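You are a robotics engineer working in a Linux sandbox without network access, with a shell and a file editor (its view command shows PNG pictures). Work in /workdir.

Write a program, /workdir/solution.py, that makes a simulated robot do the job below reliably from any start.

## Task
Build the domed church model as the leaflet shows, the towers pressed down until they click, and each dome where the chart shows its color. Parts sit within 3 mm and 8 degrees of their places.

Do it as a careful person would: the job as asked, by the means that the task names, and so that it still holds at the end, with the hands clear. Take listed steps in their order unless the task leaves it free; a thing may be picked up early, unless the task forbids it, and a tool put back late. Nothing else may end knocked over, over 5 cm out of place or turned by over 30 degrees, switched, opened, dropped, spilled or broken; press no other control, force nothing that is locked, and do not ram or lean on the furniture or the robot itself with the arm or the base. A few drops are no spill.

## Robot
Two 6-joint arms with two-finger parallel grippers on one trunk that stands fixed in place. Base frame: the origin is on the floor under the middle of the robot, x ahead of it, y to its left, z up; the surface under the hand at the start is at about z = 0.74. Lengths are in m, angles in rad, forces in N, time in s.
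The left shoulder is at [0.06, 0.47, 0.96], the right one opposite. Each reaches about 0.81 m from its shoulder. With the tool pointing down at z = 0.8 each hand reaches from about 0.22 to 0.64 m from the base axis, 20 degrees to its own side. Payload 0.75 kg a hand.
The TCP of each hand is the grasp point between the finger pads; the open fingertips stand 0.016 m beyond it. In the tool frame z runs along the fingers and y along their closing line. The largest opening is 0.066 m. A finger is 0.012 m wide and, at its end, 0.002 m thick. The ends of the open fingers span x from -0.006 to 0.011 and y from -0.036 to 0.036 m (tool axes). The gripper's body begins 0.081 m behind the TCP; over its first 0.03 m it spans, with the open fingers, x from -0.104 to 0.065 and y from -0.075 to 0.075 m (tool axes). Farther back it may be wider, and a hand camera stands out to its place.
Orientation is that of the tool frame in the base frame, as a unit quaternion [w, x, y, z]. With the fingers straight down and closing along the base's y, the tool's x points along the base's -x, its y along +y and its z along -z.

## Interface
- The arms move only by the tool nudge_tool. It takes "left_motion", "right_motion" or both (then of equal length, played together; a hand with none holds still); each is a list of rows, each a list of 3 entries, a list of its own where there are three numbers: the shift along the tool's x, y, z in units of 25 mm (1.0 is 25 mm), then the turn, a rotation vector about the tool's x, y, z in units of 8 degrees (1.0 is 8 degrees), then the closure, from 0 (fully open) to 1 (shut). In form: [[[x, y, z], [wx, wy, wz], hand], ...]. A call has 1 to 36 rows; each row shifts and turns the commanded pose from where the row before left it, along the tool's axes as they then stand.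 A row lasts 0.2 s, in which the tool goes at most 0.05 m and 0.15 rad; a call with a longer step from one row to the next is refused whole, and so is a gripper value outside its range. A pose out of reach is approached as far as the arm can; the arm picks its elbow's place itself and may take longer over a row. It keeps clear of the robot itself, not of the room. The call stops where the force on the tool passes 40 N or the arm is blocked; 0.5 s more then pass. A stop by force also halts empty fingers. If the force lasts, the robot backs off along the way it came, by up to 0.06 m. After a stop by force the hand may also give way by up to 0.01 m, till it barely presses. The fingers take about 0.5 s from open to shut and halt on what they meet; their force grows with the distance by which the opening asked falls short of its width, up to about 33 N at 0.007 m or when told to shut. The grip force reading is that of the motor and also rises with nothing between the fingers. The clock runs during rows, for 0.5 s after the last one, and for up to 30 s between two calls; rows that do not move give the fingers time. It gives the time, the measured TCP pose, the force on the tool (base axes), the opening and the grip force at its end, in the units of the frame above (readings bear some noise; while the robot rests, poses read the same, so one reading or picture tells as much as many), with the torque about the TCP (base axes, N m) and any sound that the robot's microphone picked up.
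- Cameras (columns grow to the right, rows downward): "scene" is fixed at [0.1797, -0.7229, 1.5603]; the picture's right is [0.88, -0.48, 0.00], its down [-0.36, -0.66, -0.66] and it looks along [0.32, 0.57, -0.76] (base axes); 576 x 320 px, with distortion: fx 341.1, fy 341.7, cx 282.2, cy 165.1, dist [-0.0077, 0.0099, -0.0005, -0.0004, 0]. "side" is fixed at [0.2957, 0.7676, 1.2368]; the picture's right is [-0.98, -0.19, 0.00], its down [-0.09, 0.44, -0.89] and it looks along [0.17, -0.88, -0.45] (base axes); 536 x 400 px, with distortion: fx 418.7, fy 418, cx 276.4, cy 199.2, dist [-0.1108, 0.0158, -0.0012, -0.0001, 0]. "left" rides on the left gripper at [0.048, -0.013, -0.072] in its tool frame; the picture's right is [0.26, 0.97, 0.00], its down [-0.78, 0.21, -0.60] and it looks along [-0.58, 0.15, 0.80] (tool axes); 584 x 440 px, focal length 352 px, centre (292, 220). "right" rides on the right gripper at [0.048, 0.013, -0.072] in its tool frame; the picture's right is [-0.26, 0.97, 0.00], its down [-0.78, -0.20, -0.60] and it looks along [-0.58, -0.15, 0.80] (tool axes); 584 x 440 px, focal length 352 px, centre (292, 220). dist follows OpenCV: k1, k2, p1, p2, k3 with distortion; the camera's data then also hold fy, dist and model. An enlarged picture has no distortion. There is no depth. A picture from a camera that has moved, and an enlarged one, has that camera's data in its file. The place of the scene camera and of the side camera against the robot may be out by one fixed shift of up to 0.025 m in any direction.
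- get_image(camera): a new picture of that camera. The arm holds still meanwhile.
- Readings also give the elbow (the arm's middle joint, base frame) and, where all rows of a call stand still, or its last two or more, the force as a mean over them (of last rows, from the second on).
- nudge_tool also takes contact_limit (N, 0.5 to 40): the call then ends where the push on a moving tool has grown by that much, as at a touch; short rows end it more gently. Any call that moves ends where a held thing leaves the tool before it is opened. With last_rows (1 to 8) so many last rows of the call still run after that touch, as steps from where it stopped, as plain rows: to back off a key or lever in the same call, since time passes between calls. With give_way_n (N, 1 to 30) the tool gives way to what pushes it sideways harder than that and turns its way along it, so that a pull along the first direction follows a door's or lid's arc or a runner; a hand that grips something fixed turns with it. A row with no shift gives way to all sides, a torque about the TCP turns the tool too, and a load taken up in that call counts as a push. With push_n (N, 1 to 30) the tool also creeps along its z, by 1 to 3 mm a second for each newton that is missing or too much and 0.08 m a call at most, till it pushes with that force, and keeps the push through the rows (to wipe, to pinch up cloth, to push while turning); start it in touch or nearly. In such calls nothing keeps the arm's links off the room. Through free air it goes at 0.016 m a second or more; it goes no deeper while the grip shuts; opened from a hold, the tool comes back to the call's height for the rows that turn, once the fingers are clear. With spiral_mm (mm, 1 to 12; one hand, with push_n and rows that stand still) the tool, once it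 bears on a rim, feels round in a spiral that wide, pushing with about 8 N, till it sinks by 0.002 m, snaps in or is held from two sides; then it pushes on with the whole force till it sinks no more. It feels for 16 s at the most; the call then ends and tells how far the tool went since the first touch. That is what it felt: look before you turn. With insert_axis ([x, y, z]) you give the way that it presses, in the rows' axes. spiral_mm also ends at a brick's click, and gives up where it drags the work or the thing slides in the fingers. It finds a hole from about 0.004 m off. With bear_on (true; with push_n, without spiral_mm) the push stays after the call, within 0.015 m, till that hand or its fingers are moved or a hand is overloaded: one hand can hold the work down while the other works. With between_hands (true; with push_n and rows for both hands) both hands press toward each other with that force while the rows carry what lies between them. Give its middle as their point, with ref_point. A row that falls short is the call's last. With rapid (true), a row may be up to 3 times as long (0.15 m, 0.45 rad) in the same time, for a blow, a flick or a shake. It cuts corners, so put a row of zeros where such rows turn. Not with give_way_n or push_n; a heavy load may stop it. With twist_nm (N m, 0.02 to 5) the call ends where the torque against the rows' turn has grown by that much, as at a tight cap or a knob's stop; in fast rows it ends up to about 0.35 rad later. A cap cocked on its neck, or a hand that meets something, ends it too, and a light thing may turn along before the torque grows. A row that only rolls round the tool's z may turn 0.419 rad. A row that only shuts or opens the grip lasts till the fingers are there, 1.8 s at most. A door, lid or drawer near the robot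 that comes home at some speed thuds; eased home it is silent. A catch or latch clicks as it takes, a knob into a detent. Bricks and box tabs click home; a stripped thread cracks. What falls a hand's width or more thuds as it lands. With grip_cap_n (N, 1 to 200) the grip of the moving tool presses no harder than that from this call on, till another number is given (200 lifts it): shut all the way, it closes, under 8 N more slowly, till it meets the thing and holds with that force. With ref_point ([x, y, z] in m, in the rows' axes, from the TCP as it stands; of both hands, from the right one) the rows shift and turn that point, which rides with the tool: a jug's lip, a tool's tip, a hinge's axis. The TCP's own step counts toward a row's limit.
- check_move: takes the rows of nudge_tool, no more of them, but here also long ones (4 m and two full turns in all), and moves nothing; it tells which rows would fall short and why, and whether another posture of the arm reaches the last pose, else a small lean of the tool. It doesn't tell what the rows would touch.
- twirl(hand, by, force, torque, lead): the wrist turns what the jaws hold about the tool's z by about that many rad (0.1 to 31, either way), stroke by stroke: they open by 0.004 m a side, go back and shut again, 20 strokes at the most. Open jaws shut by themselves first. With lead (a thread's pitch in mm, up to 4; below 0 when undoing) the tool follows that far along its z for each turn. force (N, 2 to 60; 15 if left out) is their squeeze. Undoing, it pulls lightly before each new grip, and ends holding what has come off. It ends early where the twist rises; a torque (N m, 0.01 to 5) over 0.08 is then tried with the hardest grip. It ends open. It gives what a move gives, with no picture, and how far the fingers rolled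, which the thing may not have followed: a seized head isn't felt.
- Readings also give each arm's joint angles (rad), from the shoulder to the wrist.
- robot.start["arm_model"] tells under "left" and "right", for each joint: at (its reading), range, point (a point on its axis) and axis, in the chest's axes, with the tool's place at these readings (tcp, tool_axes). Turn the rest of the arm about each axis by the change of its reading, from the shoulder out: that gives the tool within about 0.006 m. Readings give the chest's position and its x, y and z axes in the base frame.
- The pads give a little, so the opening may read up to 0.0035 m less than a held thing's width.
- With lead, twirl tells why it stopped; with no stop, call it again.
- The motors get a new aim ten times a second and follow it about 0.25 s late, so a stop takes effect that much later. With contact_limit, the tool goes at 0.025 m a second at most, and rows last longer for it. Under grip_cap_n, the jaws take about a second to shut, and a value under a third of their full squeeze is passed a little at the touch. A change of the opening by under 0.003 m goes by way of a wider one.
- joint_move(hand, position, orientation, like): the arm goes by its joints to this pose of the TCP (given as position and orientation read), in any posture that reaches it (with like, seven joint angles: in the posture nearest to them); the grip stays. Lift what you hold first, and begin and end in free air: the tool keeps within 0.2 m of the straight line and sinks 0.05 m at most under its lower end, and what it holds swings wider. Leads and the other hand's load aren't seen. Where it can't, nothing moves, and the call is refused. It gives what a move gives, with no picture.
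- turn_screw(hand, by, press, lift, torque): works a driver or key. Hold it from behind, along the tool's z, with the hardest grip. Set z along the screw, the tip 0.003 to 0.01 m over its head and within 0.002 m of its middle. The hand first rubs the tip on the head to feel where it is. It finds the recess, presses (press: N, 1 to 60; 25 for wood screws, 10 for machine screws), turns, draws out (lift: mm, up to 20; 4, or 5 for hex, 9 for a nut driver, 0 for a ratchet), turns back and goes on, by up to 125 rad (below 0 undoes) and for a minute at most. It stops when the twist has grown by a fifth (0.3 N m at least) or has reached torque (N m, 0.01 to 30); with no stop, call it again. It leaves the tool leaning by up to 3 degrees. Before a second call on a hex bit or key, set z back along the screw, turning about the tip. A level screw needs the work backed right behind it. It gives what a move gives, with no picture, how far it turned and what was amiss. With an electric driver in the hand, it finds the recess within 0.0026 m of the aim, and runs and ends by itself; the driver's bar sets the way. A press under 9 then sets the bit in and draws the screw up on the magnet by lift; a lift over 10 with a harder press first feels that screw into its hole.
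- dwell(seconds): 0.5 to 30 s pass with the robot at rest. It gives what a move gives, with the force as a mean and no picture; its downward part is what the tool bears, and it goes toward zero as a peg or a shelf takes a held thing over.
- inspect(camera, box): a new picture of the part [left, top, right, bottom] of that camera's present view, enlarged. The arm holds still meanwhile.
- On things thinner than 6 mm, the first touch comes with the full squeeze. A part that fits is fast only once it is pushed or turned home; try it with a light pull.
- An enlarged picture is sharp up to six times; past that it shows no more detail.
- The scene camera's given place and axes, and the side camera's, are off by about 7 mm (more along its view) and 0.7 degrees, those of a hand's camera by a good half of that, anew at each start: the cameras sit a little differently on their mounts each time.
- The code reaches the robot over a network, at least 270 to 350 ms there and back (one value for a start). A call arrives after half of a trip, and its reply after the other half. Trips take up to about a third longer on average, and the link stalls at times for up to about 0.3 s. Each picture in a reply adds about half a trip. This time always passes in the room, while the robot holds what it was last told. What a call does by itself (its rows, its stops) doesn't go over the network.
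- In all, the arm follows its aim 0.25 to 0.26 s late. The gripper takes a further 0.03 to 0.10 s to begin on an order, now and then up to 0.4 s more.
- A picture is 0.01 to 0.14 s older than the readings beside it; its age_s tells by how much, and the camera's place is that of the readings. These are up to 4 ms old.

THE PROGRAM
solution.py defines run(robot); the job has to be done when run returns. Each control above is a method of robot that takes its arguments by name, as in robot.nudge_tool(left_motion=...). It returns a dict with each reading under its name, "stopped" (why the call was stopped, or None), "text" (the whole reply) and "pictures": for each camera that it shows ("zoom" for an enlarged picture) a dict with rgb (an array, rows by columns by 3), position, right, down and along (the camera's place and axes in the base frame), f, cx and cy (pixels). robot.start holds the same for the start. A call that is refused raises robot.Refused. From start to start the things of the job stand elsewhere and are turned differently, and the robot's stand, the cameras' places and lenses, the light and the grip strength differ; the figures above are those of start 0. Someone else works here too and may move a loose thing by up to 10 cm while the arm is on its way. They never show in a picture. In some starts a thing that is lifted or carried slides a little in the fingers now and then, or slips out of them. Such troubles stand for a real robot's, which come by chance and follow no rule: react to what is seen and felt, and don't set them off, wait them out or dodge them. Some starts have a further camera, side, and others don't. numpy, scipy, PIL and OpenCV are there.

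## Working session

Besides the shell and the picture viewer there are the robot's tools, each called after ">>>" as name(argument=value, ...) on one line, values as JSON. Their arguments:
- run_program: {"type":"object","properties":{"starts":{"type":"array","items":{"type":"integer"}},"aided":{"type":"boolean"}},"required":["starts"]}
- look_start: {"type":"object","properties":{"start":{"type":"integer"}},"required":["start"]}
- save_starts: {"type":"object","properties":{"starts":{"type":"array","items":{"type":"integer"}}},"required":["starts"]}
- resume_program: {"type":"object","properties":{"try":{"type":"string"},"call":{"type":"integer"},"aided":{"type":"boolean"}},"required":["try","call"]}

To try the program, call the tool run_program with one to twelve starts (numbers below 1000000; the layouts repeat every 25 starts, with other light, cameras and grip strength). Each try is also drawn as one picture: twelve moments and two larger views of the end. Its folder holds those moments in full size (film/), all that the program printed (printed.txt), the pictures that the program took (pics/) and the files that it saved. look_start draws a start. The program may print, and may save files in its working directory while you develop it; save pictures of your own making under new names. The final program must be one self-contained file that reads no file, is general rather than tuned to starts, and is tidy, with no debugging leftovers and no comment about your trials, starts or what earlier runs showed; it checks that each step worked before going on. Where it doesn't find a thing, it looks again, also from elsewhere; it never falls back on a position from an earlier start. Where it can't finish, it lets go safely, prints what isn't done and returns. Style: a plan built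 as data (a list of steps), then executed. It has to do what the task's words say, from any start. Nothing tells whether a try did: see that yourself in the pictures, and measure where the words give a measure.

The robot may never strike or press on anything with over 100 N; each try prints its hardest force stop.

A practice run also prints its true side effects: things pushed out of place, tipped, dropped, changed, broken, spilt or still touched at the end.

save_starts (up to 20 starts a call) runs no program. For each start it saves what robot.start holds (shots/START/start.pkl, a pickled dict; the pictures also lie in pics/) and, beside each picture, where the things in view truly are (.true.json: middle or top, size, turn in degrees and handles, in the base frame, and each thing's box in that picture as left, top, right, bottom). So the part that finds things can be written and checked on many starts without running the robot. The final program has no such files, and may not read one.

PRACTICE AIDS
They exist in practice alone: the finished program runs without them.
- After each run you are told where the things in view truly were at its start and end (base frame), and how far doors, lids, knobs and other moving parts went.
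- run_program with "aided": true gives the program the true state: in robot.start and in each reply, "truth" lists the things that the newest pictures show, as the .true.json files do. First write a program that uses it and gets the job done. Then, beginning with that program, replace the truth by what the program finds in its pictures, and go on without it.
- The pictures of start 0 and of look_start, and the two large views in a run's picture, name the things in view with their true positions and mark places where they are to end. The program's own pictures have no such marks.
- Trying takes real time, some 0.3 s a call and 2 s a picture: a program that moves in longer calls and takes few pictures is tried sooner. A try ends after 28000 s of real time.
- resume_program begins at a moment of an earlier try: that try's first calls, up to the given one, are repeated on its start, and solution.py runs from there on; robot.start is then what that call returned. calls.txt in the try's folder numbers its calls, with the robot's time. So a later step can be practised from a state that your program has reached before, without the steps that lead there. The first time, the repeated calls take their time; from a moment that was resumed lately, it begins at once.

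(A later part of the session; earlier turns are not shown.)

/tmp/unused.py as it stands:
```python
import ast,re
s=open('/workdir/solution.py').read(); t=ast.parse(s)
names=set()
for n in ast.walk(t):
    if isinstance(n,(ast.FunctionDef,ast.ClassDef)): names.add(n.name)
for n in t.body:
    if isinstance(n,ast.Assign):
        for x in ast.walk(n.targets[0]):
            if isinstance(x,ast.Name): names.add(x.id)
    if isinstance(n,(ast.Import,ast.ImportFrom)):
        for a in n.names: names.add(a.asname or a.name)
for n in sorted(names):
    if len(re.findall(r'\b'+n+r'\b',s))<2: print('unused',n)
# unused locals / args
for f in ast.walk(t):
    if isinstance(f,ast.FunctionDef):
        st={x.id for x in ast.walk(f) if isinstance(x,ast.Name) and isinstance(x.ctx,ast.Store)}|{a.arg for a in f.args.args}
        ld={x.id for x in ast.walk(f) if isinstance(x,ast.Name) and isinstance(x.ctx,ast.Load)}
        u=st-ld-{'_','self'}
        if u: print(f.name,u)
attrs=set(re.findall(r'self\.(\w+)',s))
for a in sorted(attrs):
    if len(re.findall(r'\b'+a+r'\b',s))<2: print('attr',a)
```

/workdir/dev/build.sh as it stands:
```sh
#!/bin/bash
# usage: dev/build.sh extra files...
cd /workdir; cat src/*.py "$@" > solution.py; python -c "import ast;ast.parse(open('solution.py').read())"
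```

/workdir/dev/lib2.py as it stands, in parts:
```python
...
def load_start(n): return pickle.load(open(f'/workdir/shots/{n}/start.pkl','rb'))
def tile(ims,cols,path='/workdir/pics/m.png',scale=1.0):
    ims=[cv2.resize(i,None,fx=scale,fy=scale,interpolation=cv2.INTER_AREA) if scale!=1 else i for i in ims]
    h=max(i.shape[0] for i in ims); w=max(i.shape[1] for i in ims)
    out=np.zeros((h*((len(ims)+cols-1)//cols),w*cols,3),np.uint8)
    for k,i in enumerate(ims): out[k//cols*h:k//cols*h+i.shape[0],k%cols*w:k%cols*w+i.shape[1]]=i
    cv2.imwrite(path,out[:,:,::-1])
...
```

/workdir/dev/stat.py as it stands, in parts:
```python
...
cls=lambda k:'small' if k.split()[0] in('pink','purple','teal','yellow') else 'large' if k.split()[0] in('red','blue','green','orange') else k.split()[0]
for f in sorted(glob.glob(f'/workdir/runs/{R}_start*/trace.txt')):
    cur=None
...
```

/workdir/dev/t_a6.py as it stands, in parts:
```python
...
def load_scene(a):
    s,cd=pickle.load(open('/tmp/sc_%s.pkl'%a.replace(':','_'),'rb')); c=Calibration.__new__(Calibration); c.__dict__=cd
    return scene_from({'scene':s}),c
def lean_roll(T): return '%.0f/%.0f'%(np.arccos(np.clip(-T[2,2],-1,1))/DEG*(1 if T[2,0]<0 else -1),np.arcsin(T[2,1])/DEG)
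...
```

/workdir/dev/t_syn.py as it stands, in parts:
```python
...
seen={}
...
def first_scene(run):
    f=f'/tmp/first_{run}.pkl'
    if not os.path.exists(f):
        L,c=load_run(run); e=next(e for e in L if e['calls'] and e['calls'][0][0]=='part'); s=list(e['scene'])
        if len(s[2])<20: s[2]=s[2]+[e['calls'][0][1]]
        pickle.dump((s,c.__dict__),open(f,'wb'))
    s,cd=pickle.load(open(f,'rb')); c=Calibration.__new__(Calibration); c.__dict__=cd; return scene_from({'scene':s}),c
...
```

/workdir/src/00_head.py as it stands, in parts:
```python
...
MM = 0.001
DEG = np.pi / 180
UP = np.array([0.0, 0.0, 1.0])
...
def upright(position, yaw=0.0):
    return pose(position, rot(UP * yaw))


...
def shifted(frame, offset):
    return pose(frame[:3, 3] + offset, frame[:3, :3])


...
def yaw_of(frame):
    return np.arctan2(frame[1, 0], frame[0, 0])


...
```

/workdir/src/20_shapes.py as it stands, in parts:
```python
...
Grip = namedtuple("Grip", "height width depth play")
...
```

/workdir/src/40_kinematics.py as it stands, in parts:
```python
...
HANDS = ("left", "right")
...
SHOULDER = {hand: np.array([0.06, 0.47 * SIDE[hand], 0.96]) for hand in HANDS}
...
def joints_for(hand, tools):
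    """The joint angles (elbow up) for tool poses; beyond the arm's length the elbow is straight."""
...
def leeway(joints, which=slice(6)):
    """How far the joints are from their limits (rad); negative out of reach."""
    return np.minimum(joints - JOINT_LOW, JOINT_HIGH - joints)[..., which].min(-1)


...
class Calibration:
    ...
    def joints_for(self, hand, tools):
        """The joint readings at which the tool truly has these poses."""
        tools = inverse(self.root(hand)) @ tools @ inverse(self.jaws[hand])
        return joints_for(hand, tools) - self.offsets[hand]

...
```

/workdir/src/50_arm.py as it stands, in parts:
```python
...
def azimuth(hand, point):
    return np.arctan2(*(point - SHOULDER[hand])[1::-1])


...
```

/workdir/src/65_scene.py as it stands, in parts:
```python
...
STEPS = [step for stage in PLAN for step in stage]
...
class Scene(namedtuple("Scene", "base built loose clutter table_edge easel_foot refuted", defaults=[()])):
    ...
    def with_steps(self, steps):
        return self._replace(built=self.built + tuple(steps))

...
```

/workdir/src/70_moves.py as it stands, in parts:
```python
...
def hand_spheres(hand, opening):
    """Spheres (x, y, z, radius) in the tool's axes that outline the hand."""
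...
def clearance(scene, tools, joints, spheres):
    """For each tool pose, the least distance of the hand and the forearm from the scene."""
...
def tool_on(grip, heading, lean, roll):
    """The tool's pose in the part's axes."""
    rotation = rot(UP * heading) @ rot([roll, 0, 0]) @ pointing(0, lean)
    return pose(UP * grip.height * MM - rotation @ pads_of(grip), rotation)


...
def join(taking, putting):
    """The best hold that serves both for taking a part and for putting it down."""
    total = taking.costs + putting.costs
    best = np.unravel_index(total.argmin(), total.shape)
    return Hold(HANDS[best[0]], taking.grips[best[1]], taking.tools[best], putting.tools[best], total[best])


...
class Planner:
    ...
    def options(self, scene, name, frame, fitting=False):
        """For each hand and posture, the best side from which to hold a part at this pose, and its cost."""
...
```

```bash
cd /workdir; python dev/stat.py 045; grep -H -E 'TROUBLE|HEARD|NOT SIT|20 built' runs/045_start*/trace.txt | sed 's/runs.045_start//; s/.trace.txt//' | cut -c1-200; cat > dev/endview.py <<'E'
# the program's own last hand-camera pictures that show the model best: endview.py RUN [starts]
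import sys,glob,cv2,numpy as np,json
R=sys.argv[1]; ims=[]
dirs=[f'/workdir/runs/{R}_start{n}' for n in sys.argv[2:]] or sorted(glob.glob(f'/workdir/runs/{R}_start*'))
for d in dirs:
    best=[]
    for f in sorted(glob.glob(d+'/pics/*.png'),key=lambda f:int(f.split('/')[-1].split('_')[0]))[-16:]:
        im=cv2.imread(f); h,w=im.shape[:2]
        b,g,r=np.moveaxis(cv2.GaussianBlur(im,(0,0),1).astype(float),-1,0)
        deck=((r<0.66*g)&(b<1.1*g)&(b>0.7*g)&(g>50)).astype('f4')
        hsv=cv2.cvtColor(im,cv2.COLOR_BGR2HSV); sat=((hsv[...,1]>130)&(hsv[...,2]>90)).astype('f4')
        q=cv2.GaussianBlur(deck,(0,0),45,borderType=0)*np.sqrt(cv2.GaussianBlur(sat,(0,0),60,borderType=0)); y,x=np.unravel_index(q.argmax(),q.shape)
        best.append((q.max()*min(1,min(x,w-x,y,h-y)/130),im))
    best.sort(key=lambda t:-t[0])
    for _,im in best[:1 if len(dirs)>3 else 3]:
        im=np.ascontiguousarray(im[::-1,::-1]); im=cv2.resize(im,(584,440)); cv2.putText(im,d.split('start')[1],(5,25),0,0.9,(0,0,255),2); ims.append(im)
C=3 if len(ims)<10 else 4
ims+=[np.zeros_like(ims[0])]*(-len(ims)%C)
out=np.vstack([np.hstack(ims[i:i+C]) for i in range(0,len(ims),C)])
cv2.imwrite('/workdir/pics/m.png',out if C==3 else cv2.resize(out,None,fx=.8,fy=.8,interpolation=cv2.INTER_AREA))
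E
python dev/endview.py 045 110 118
```

```text
short tries [(0, 1), (1, 39), (2, 1)] | picks [(0, 1), (1, 33), (2, 14)]
     mounted: s min 0.23 u max 0.58 xy max 0.6 z 0.4..1.6 (med 0.8) tilt med 1.0 max 2.1
tall tries [(0, 1), (1, 39), (2, 1)] | picks [(1, 43), (2, 6), (3, 1)]
     mounted: s min 0.32 u max 0.43 xy max 0.4 z -0.1..0.7 (med 0.2) tilt med 0.3 max 0.5
central tries [(1, 10)] | picks [(1, 15), (2, 1)]
     mounted: s min 0.31 u max 0.31 xy max 0.5 z -1.2..-0.7 (med -0.9) tilt med 0.2 max 0.4
small tries [(1, 36), (2, 4)] | picks [(0, 1), (1, 40), (2, 14), (3, 1)]
     mounted: s min 0.10 u max 0.45 xy max 2.4 z -1.1..2.7 (med 0.6) tilt med 1.3 max 2.9
large tries [(1, 37), (2, 2), (3, 1)] | picks [(1, 47), (2, 8)]
     mounted: s min 0.09 u max 0.45 xy max 3.2 z -0.6..2.7 (med 1.6) tilt med 1.5 max 4.3
tent tries [(1, 10)] | picks [(1, 10), (2, 1)]
     mounted: s min 0.16 u max 0.51 xy max 0.3 z -0.3..0.2 (med -0.2) tilt med 0.6 max 0.9
gold tries [(1, 10)] | picks [(1, 10), (2, 1)]
     mounted: s min 0.20 u max 0.42 xy max 1.9 z -1.5..0.1 (med -0.4) tilt med 2.0 max 3.0
tree tries [(1, 10)] | picks [(1, 9), (2, 1)]
     mounted: s min 0.30 u max 0.21 xy max 0.9 z 1.0..2.4 (med 2.1) tilt med 0.9 max 1.3
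110:2781 STOCK #168 base [ 513. -108.] -90 20 built 0 loose [] missing [] 3 clutter
111:2516 STOCK #156 base [466. -57.] -90 20 built 0 loose [] missing [] 4 clutter shor:0.53/5
112:2786 STOCK #160 base [ 466. -107.] -84 20 built 0 loose [] missing [] 5 clutter
113: 319 TROUBLE the short tower is not where it was #27 scores [0.0, 0.0, 0.0] u [0.18000000715255737] tool [537. 373. 847.] w42.7
113:2593 STOCK #162 base [471. -63.] -90 20 built 0 loose [] missing [] 4 clutter shor:0.54/5
114: 218 TROUBLE stopped in row 7 (right hand): the held thing left the tool; the commanded pose is now the #22 scores [0.41, 0.41, 0.42] u [0.3100000023841858] tool [ 468. -334.  864.] w0.0
114:2543 STOCK #166 base [ 376. -164.] -92 20 built 0 loose [] missing [] 3 clutter cent:0.46/3
115:2675 STOCK #159 base [581. 170.] -89 20 built 0 loose [] missing [] 3 clutter
116: 743 TROUBLE stopped in row 8 (right hand): the held thing left the tool; the commanded pose is now the #54 scores [0.44, 0.42, 0.41] u [0.23000000417232513] tool [ 398. -438.  882.] w0.0
116:2803 STOCK #175 base [471. -66.] -89 20 built 0 loose [] missing [] 4 clutter
117:1228 TROUBLE the purple dome is not where it was #74 scores [0.32, 0.38, 0.0] u [0.4300000071525574] tool [ 305. -446.  836.] w43.0
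117:2403 STOCK #158 base [524. -57.] 92 20 built 0 loose [] missing [] 5 clutter
118:2346 STOCK #142 base [508. -18.] 177 20 built 0 loose [] missing [] 4 clutter shor:0.61/5
119:2520 STOCK #153 base [491. -31.] -89 20 built 0 loose [] missing [] 4 clutter shor:0.54/5
```

View /workdir/pics/m.png

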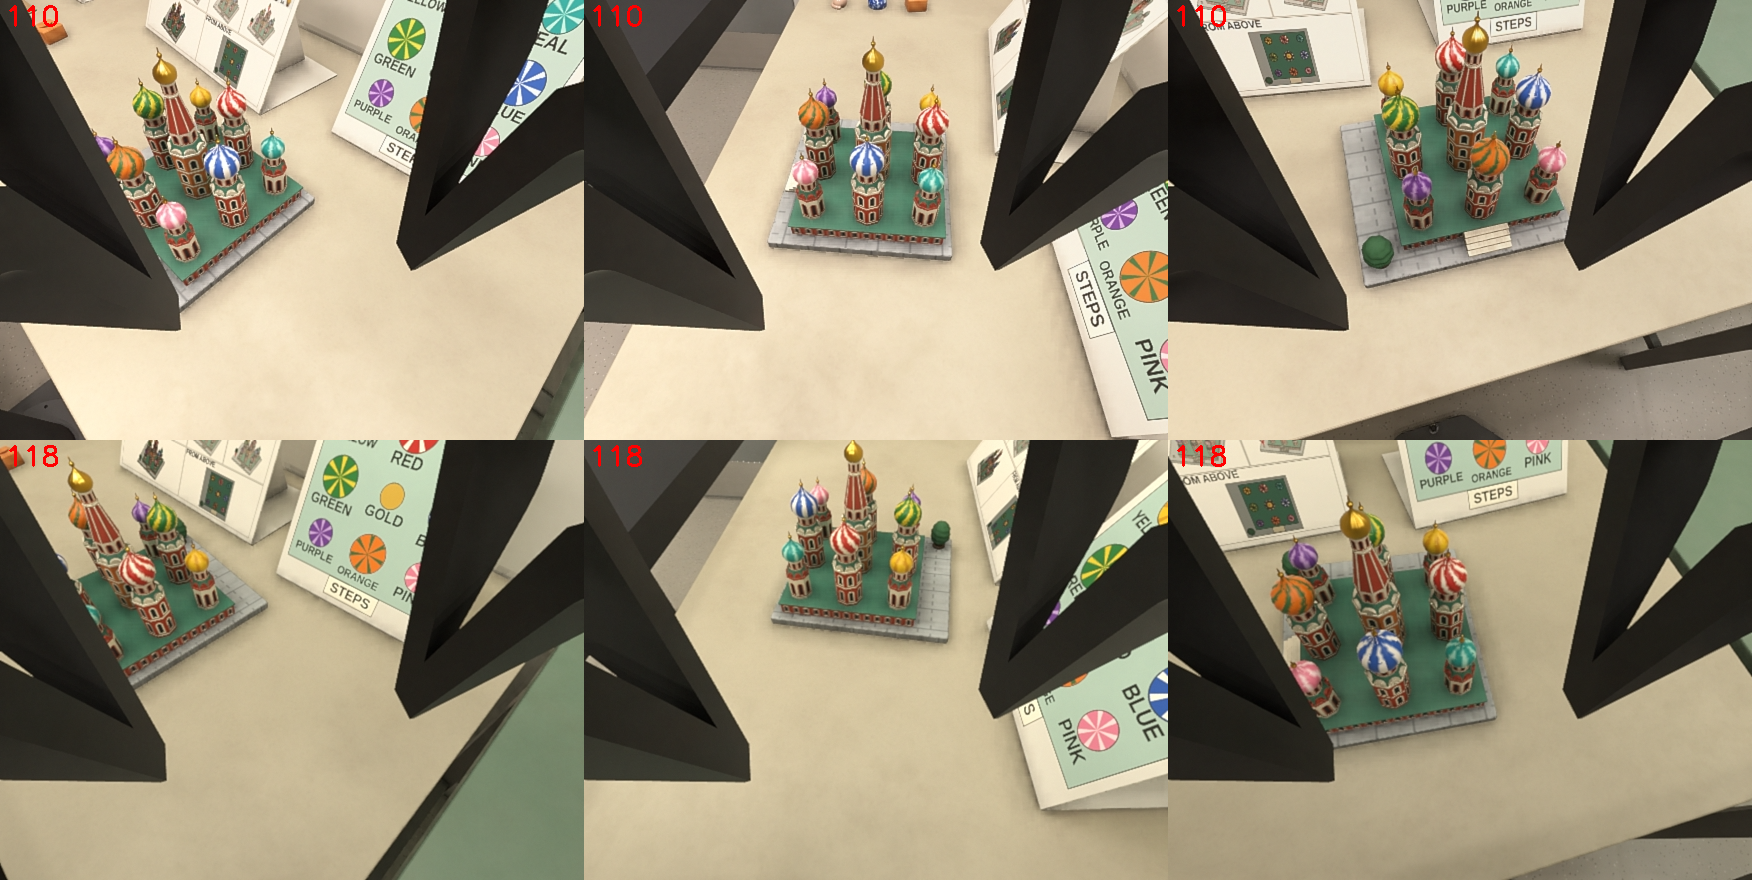

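```bash
cd /workdir; cat > /tmp/ttree.py <<'E'
import sys; sys.argv=['x']
exec(open('/workdir/dev/t_syn.py').read())
tree=[s for s in STEPS if s.kind=='tree'][0]
print('real layouts: base xy, yaw, tree site, dist to nearest shoulder (3D), farthest tower site, cost')
for n in sorted(seen):
    sc,c=first_scene(seen[n]); P=Planner(c)
    full=sc._replace(loose=()).with_steps([s for s in STEPS[:-2]])
    site=full.site(tree); d=lambda p:min(np.linalg.norm(p-SHOULDER[h]) for h in HANDS)
    o=P.options(full,'tree',site,True); i=np.unravel_index(o.costs.argmin(),o.costs.shape)
    print(n,(sc.base[:2,3]/MM).round(),round(yaw_of(sc.base)/DEG),(site[:2,3]/MM).round(),'%.3f'%d(site[:3,3]),'%.3f'%max(d(full.site(s)[:3,3]) for s in STEPS if s.kind!='tree'),'%.1f'%o.costs.min(),lean_roll(site@o.tools[i]))
for k in (13,38,63):
    sc,c=load_scene('syn_%d'%k); site=sc.site(tree)
    print('syn',k,(sc.base[:2,3]/MM).round(),round(yaw_of(sc.base)/DEG),(site[:2,3]/MM).round(),'%.3f'%d(site[:3,3]),[s.kind for s in STEPS if s not in sc.built])
E
timeout 560 python /tmp/ttree.py 2>&1 | tail -32
```

```text
real layouts: base xy, yaw, tree site, dist to nearest shoulder (3D), farthest tower site, cost
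0 [459. -96.] -90 [368.   9.] 0.592 0.666 0.3 10/0
1 [ 513. -129.] -91 [423. -23.] 0.611 0.687 0.5 -0/0
2 [547. -77.] 92 [ 643. -177.] 0.684 0.735 1.9 30/0
3 [ 515. -241.] 84 [ 595. -355.] 0.585 0.637 0.6 10/0
4 [517.  34.] -91 [426. 139.] 0.535 0.726 0.3 10/0
5 [529.   5.] -90 [438. 110.] 0.561 0.738 0.3 10/0
6 [ 467. -163.] -90 [376. -58.] 0.559 0.632 0.2 -5/0
7 [541.  -8.] 0 [435. -99.] 0.567 0.760 0.3 10/0
8 [475. -10.] -18 [348. -64.] 0.538 0.703 0.4 10/0
9 [567. -12.] 176 [677.  73.] 0.762 0.739 6.2 56/-12
10 [ 514. -108.] -90 [422.  -3.] 0.625 0.700 0.4 10/0
11 [466. -58.] -90 [374.  46.] 0.566 0.697 0.3 10/0
12 [ 465. -107.] -84 [363. -13.] 0.586 0.665 0.3 -0/0
13 [471. -63.] -90 [380.  42.] 0.573 0.697 0.3 10/0
14 [ 376. -164.] -92 [288. -57.] 0.514 0.564 0.1 -5/0
15 [582. 170.] -89 [488. 272.] 0.514 0.739 0.4 10/0
16 [472. -66.] -89 [379.  38.] 0.575 0.696 0.3 10/0
17 [524. -56.] 92 [ 620. -157.] 0.673 0.706 1.5 25/0
18 [509. -19.] 176 [619.  66.] 0.719 0.691 4.2 41/-12
19 [491. -31.] -89 [398.  71.] 0.562 0.703 0.3 10/0
20 [584. -95.] 92 [ 678. -197.] 0.706 0.768 2.7 32/-12
21 [515. -66.] -91 [425.  40.] 0.600 0.726 0.4 10/0
22 [481.  -8.] -87 [385.  92.] 0.539 0.697 0.3 10/0
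23 [468.  45.] -89 [375. 148.] 0.495 0.683 0.3 10/0
24 [521. -63.] -90 [430.  42.] 0.602 0.732 0.4 10/0
syn 13 [581. 168.] 92 [676.  67.] 0.764 ['tree', 'gold dome']
syn 38 [581. 168.] 90 [672.  63.] 0.763 ['tree', 'gold dome']
syn 63 [581. 168.] 91 [674.  65.] 0.764 ['tree', 'gold dome']
```

```bash
cd /workdir; cat > /tmp/ttree2.py <<'E'
import sys; sys.argv=['x']
exec(open('/workdir/dev/t_syn.py').read())
tree=[s for s in STEPS if s.kind=='tree'][0]
for n in sorted(seen):
    sc,c=first_scene(seen[n]); P=Planner(c); row=[]
    for yaw in (0,90,180):
        full=sc._replace(loose=(),base=upright(sc.base[:3,3],yaw*DEG)).with_steps([s for s in STEPS[:-2]])
        site=full.site(tree); d=min(np.linalg.norm(site[:3,3]-SHOULDER[h]) for h in HANDS)
        o=P.options(full,'tree',site,True); i=np.unravel_index(o.costs.argmin(),o.costs.shape)
        row.append('%d: d%.2f c%.1f %s'%(yaw,d,o.costs.min(),lean_roll(site@o.tools[i]) if o.costs.min()<99 else ''))
    print(n,(sc.base[:2,3]/MM).round(),round(yaw_of(sc.base)/DEG),' | '.join(row))
E
timeout 560 python /tmp/ttree2.py 2>&1 | tail -32
```

```text
0 [459. -96.] -90 0: d0.46 c0.3 10/0 | 90: d0.60 c0.5 10/0 | 180: d0.72 c3.8 37/-12
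1 [ 513. -129.] -91 0: d0.48 c0.3 10/0 | 90: d0.63 c0.8 15/0 | 180: d0.73 cinf 
2 [547. -77.] 92 0: d0.53 c0.3 10/0 | 90: d0.68 c1.7 25/0 | 180: d0.77 c7.4 61/-12
3 [ 515. -241.] 84 0: d0.43 c0.3 10/0 | 90: d0.60 c0.7 10/0 | 180: d0.68 cinf 
4 [517.  34.] -91 0: d0.58 c0.3 10/0 | 90: d0.71 c2.2 35/0 | 180: d0.69 c3.5 32/-12
5 [529.   5.] -90 0: d0.57 c0.3 10/0 | 90: d0.70 c2.2 35/0 | 180: d0.71 c4.1 41/-12
6 [ 467. -163.] -90 0: d0.42 c0.3 10/0 | 90: d0.58 c0.6 10/0 | 180: d0.68 c6.1 55/0
7 [541.  -8.] 0 0: d0.57 c0.3 10/0 | 90: d0.71 c2.3 35/0 | 180: d0.73 c4.5 41/-12
8 [475. -10.] -18 0: d0.52 c0.3 10/0 | 90: d0.65 c1.0 20/0 | 180: d0.68 c3.1 28/-12
9 [567. -12.] 176 0: d0.58 c0.3 10/0 | 90: d0.72 c3.0 37/-12 | 180: d0.75 c5.4 50/0
10 [ 514. -108.] -90 0: d0.49 c0.3 10/0 | 90: d0.64 c0.9 15/0 | 180: d0.75 c6.0 55/0
11 [466. -58.] -90 0: d0.49 c0.3 10/0 | 90: d0.62 c0.6 10/0 | 180: d0.70 c3.5 32/-12
12 [ 465. -107.] -84 0: d0.45 c0.3 10/0 | 90: d0.60 c0.6 10/0 | 180: d0.71 c4.2 41/-12
13 [471. -63.] -90 0: d0.49 c0.3 10/0 | 90: d0.62 c0.7 10/0 | 180: d0.71 c3.6 37/-12
14 [ 376. -164.] -92 0: d0.37 c0.4 10/0 | 90: d0.50 c0.5 10/0 | 180: d0.61 c0.7 -0/0
15 [582. 170.] -89 0: d0.61 c0.5 10/0 | 90: d0.76 cinf  | 180: d0.69 c4.2 41/-12
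16 [472. -66.] -89 0: d0.48 c0.3 10/0 | 90: d0.62 c0.6 10/0 | 180: d0.71 c3.6 37/-12
17 [524. -56.] 92 0: d0.53 c0.3 10/0 | 90: d0.67 c1.4 25/0 | 180: d0.74 c4.6 41/-12
18 [509. -19.] 176 0: d0.54 c0.3 10/0 | 90: d0.67 c1.4 25/0 | 180: d0.71 c3.8 37/-12
19 [491. -31.] -89 0: d0.52 c0.3 10/0 | 90: d0.65 c1.1 20/0 | 180: d0.71 c3.6 37/-12
20 [584. -95.] 92 0: d0.55 c0.3 10/0 | 90: d0.70 c2.6 32/-12 | 180: d0.81 cinf 
21 [515. -66.] -91 0: d0.51 c0.3 10/0 | 90: d0.66 c1.1 20/0 | 180: d0.74 c4.6 41/-12
22 [481.  -8.] -87 0: d0.53 c0.3 10/0 | 90: d0.66 c1.1 20/0 | 180: d0.68 c3.2 32/-12
23 [468.  45.] -89 0: d0.56 c0.3 10/0 | 90: d0.68 c1.4 25/0 | 180: d0.65 c1.7 13/-12
24 [521. -63.] -90 0: d0.52 c0.3 10/0 | 90: d0.66 c1.3 20/0 | 180: d0.75 c5.0 41/-12
```

```bash
cd /workdir; cat > /tmp/ttree3.py <<'E'
import sys; sys.argv=['x']
exec(open('/workdir/dev/t_syn.py').read())
tree=[s for s in STEPS if s.kind=='tree'][0]
for n,yaw in ((1,180),(3,180),(20,180),(15,90),(2,180),(6,180),(9,176)):
    sc,c=first_scene(seen[n]); P=Planner(c); row=[]
    full=sc._replace(loose=(),base=upright(sc.base[:3,3],yaw*DEG)).with_steps([s for s in STEPS[:-2]]); site=full.site(tree)
    for gone in ((),('purple',),('green',),('orange',),('purple','green'),('purple','orange'),('purple','green','orange'),('purple','green','orange','tent'),'all'):
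        s2=full._replace(built=tuple(s for s in full.built if gone!='all' and s.kind.split()[0] not in gone))
        o=P.options(s2,'tree',site,True); i=np.unravel_index(o.costs.argmin(),o.costs.shape)
        row.append('%s c%.1f %s'%(gone if gone=='all' else ''.join(g[0] for g in gone),o.costs.min(),HANDS[i[0]][0]+lean_roll(site@o.tools[i]) if o.costs.min()<99 else ''))
    print(n,yaw,(site[:2,3]/MM).round(),' | '.join(row))
E
timeout 560 python /tmp/ttree3.py 2>&1 | tail -32
```

```text
1 180 [617. -38.]  cinf  | p cinf  | g cinf  | o cinf  | pg cinf  | po cinf  | pgo cinf  | pgot c4.6 r37/12 | all c2.1 r40/0
3 180 [ 620. -150.]  cinf  | p c1.3 r20/0 | g cinf  | o cinf  | pg c1.3 r20/0 | po c1.1 r20/0 | pgo c1.1 r20/0 | pgot c1.1 r20/0 | all c0.9 r20/0
20 180 [689.  -4.]  cinf  | p cinf  | g cinf  | o cinf  | pg cinf  | po cinf  | pgo cinf  | pgot cinf  | all cinf 
15 90 [673.  65.]  cinf  | p cinf  | g cinf  | o cinf  | pg cinf  | po cinf  | pgo cinf  | pgot cinf  | all c5.1 l50/0
2 180 [652.  15.]  c7.4 l61/-12 | p c7.4 l61/-12 | g c7.4 l61/-12 | o c7.4 l61/-12 | pg c7.4 l61/-12 | po c7.4 l61/-12 | pgo c7.4 l61/-12 | pgot c7.4 l61/-12 | all c6.2 l61/-12
6 180 [571. -71.]  c6.1 l55/0 | p c1.3 r20/0 | g c6.1 l55/0 | o c6.1 l55/0 | pg c1.3 r20/0 | po c1.3 r20/0 | pgo c1.3 r20/0 | pgot c1.3 r20/0 | all c1.0 r20/0
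9 176 [677.  72.]  c6.3 l56/-12 | p c6.3 l56/-12 | g c6.3 l56/-12 | o c6.3 l56/-12 | pg c6.3 l56/-12 | po c6.3 l56/-12 | pgo c6.3 l56/-12 | pgot c6.3 l56/-12 | all c4.0 l50/0
```

```bash
cd /workdir; cat > /tmp/ttree4.py <<'E'
import sys; sys.argv=['x']
exec(open('/workdir/dev/t_syn.py').read())
tree=[s for s in STEPS if s.kind=='tree'][0]
print(load_start(0)['arm_model']['left'] if 0 else [j['range'] for j in (load_start(0)['arm_model']['left']['joints'] if 'joints' in load_start(0)['arm_model']['left'] else [])])
for n,yaw in ((1,180),(3,180),(15,90)):
    sc,c=first_scene(seen[n]); P=Planner(c)
    full=sc._replace(loose=(),base=upright(sc.base[:3,3],yaw*DEG)).with_steps([s for s in STEPS[:-2]]); site=full.site(tree)
    for g,extra in ((Grip(26,32,13,2),0),(Grip(30,31,15,2),0),(Grip(30,31,15,2),7)):
        row=[]
        for hand in HANDS:
            az=azimuth(hand,site[:3,3])
            T=np.array([shifted(upright(site[:3,3])@tool_on(g,az+h*DEG,l*DEG,r*DEG),UP*extra*MM) for h in range(-180,180,10) for l in range(-70,75,5) for r in (-24,-16,-8,0,8,16,24)])
            J=c.joints_for(hand,T); lw=leeway(J); ok=lw>0
            if not ok.any(): row.append('%s unreachable (leeway %.3f)'%(hand,lw.max())); continue
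            gap=clearance(full,T[ok],J[ok],hand_spheres(hand,g.width*MM+0.008)); i=gap.argmax()
            row.append('%s gap %.1f %s lw%.2f'%(hand,gap[i]/MM,lean_roll(T[ok][i]),lw[ok][i]))
        print(n,yaw,g.height,extra,' | '.join(row),flush=True)
E
timeout 560 python /tmp/ttree4.py 2>&1 | tail -32
```

```text
[]
1 180 26 0 left unreachable (leeway -0.017) | right gap -7.0 35/0 lw0.04
1 180 30 0 left gap 3.5 60/8 lw0.00 | right gap -4.6 36/-8 lw0.07
1 180 30 7 left gap 11.2 67/-24 lw0.00 | right gap -1.7 36/-8 lw0.08
3 180 26 0 left unreachable (leeway -0.397) | right gap 2.9 28/-24 lw0.08
3 180 30 0 left unreachable (leeway -0.397) | right gap 3.6 21/-8 lw0.12
3 180 30 7 left unreachable (leeway -0.397) | right gap 5.5 25/-16 lw0.04
15 90 26 0 left gap -19.0 55/0 lw0.00 | right unreachable (leeway -0.410)
15 90 30 0 left gap -15.7 57/16 lw0.02 | right unreachable (leeway -0.410)
15 90 30 7 left gap -15.7 57/16 lw0.03 | right unreachable (leeway -0.410)
```

```bash
cd /workdir; cp -r src src_final; dev/build.sh; python /tmp/unused.py; wc -l solution.py; awk 'length>120' solution.py | wc -l; grep -n -i -E 'truth|pickle|open\(|debug|trace|start [0-9]|TODO[: ]' solution.py | grep -v 'todo' | head; grep -n 'print(' solution.py; tail -25 solution.py; md5sum solution.py
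```

```text
2086 solution.py
0
2062:            print("Setback:", trouble)
2080:            print("Not done, or not seen to be:", ", ".join(left))
2082:            print("The model is built.")
            print("Setback:", trouble)
            if self.attempt is not None:
                self.planner.failures.append((self.busy, self.attempt))
            self.attempt = None
            return False
        return True

    def build(self):
        setbacks = []  # how many moves had been begun at each of them
        while len(setbacks) < MOST_SETBACKS and setbacks.count(self.moves) < MOST_STALLS:
            if self.succeeds(self.clear_hand, self.work):
                break
            setbacks.append(self.moves)
        for _ in range(3):
            if self.succeeds(self.clear_hand, self.park):
                break
        built = self.scene.built if self.scene else ()
        if left := [step.kind for step in STEPS if step not in built or step in self.unseen]:
            print("Not done, or not seen to be:", ", ".join(left))
        else:
            print("The model is built.")


def run(robot):
    Builder(robot).build()
6e06b9dd2181a784cdaa7078ccfd1183  solution.py
```

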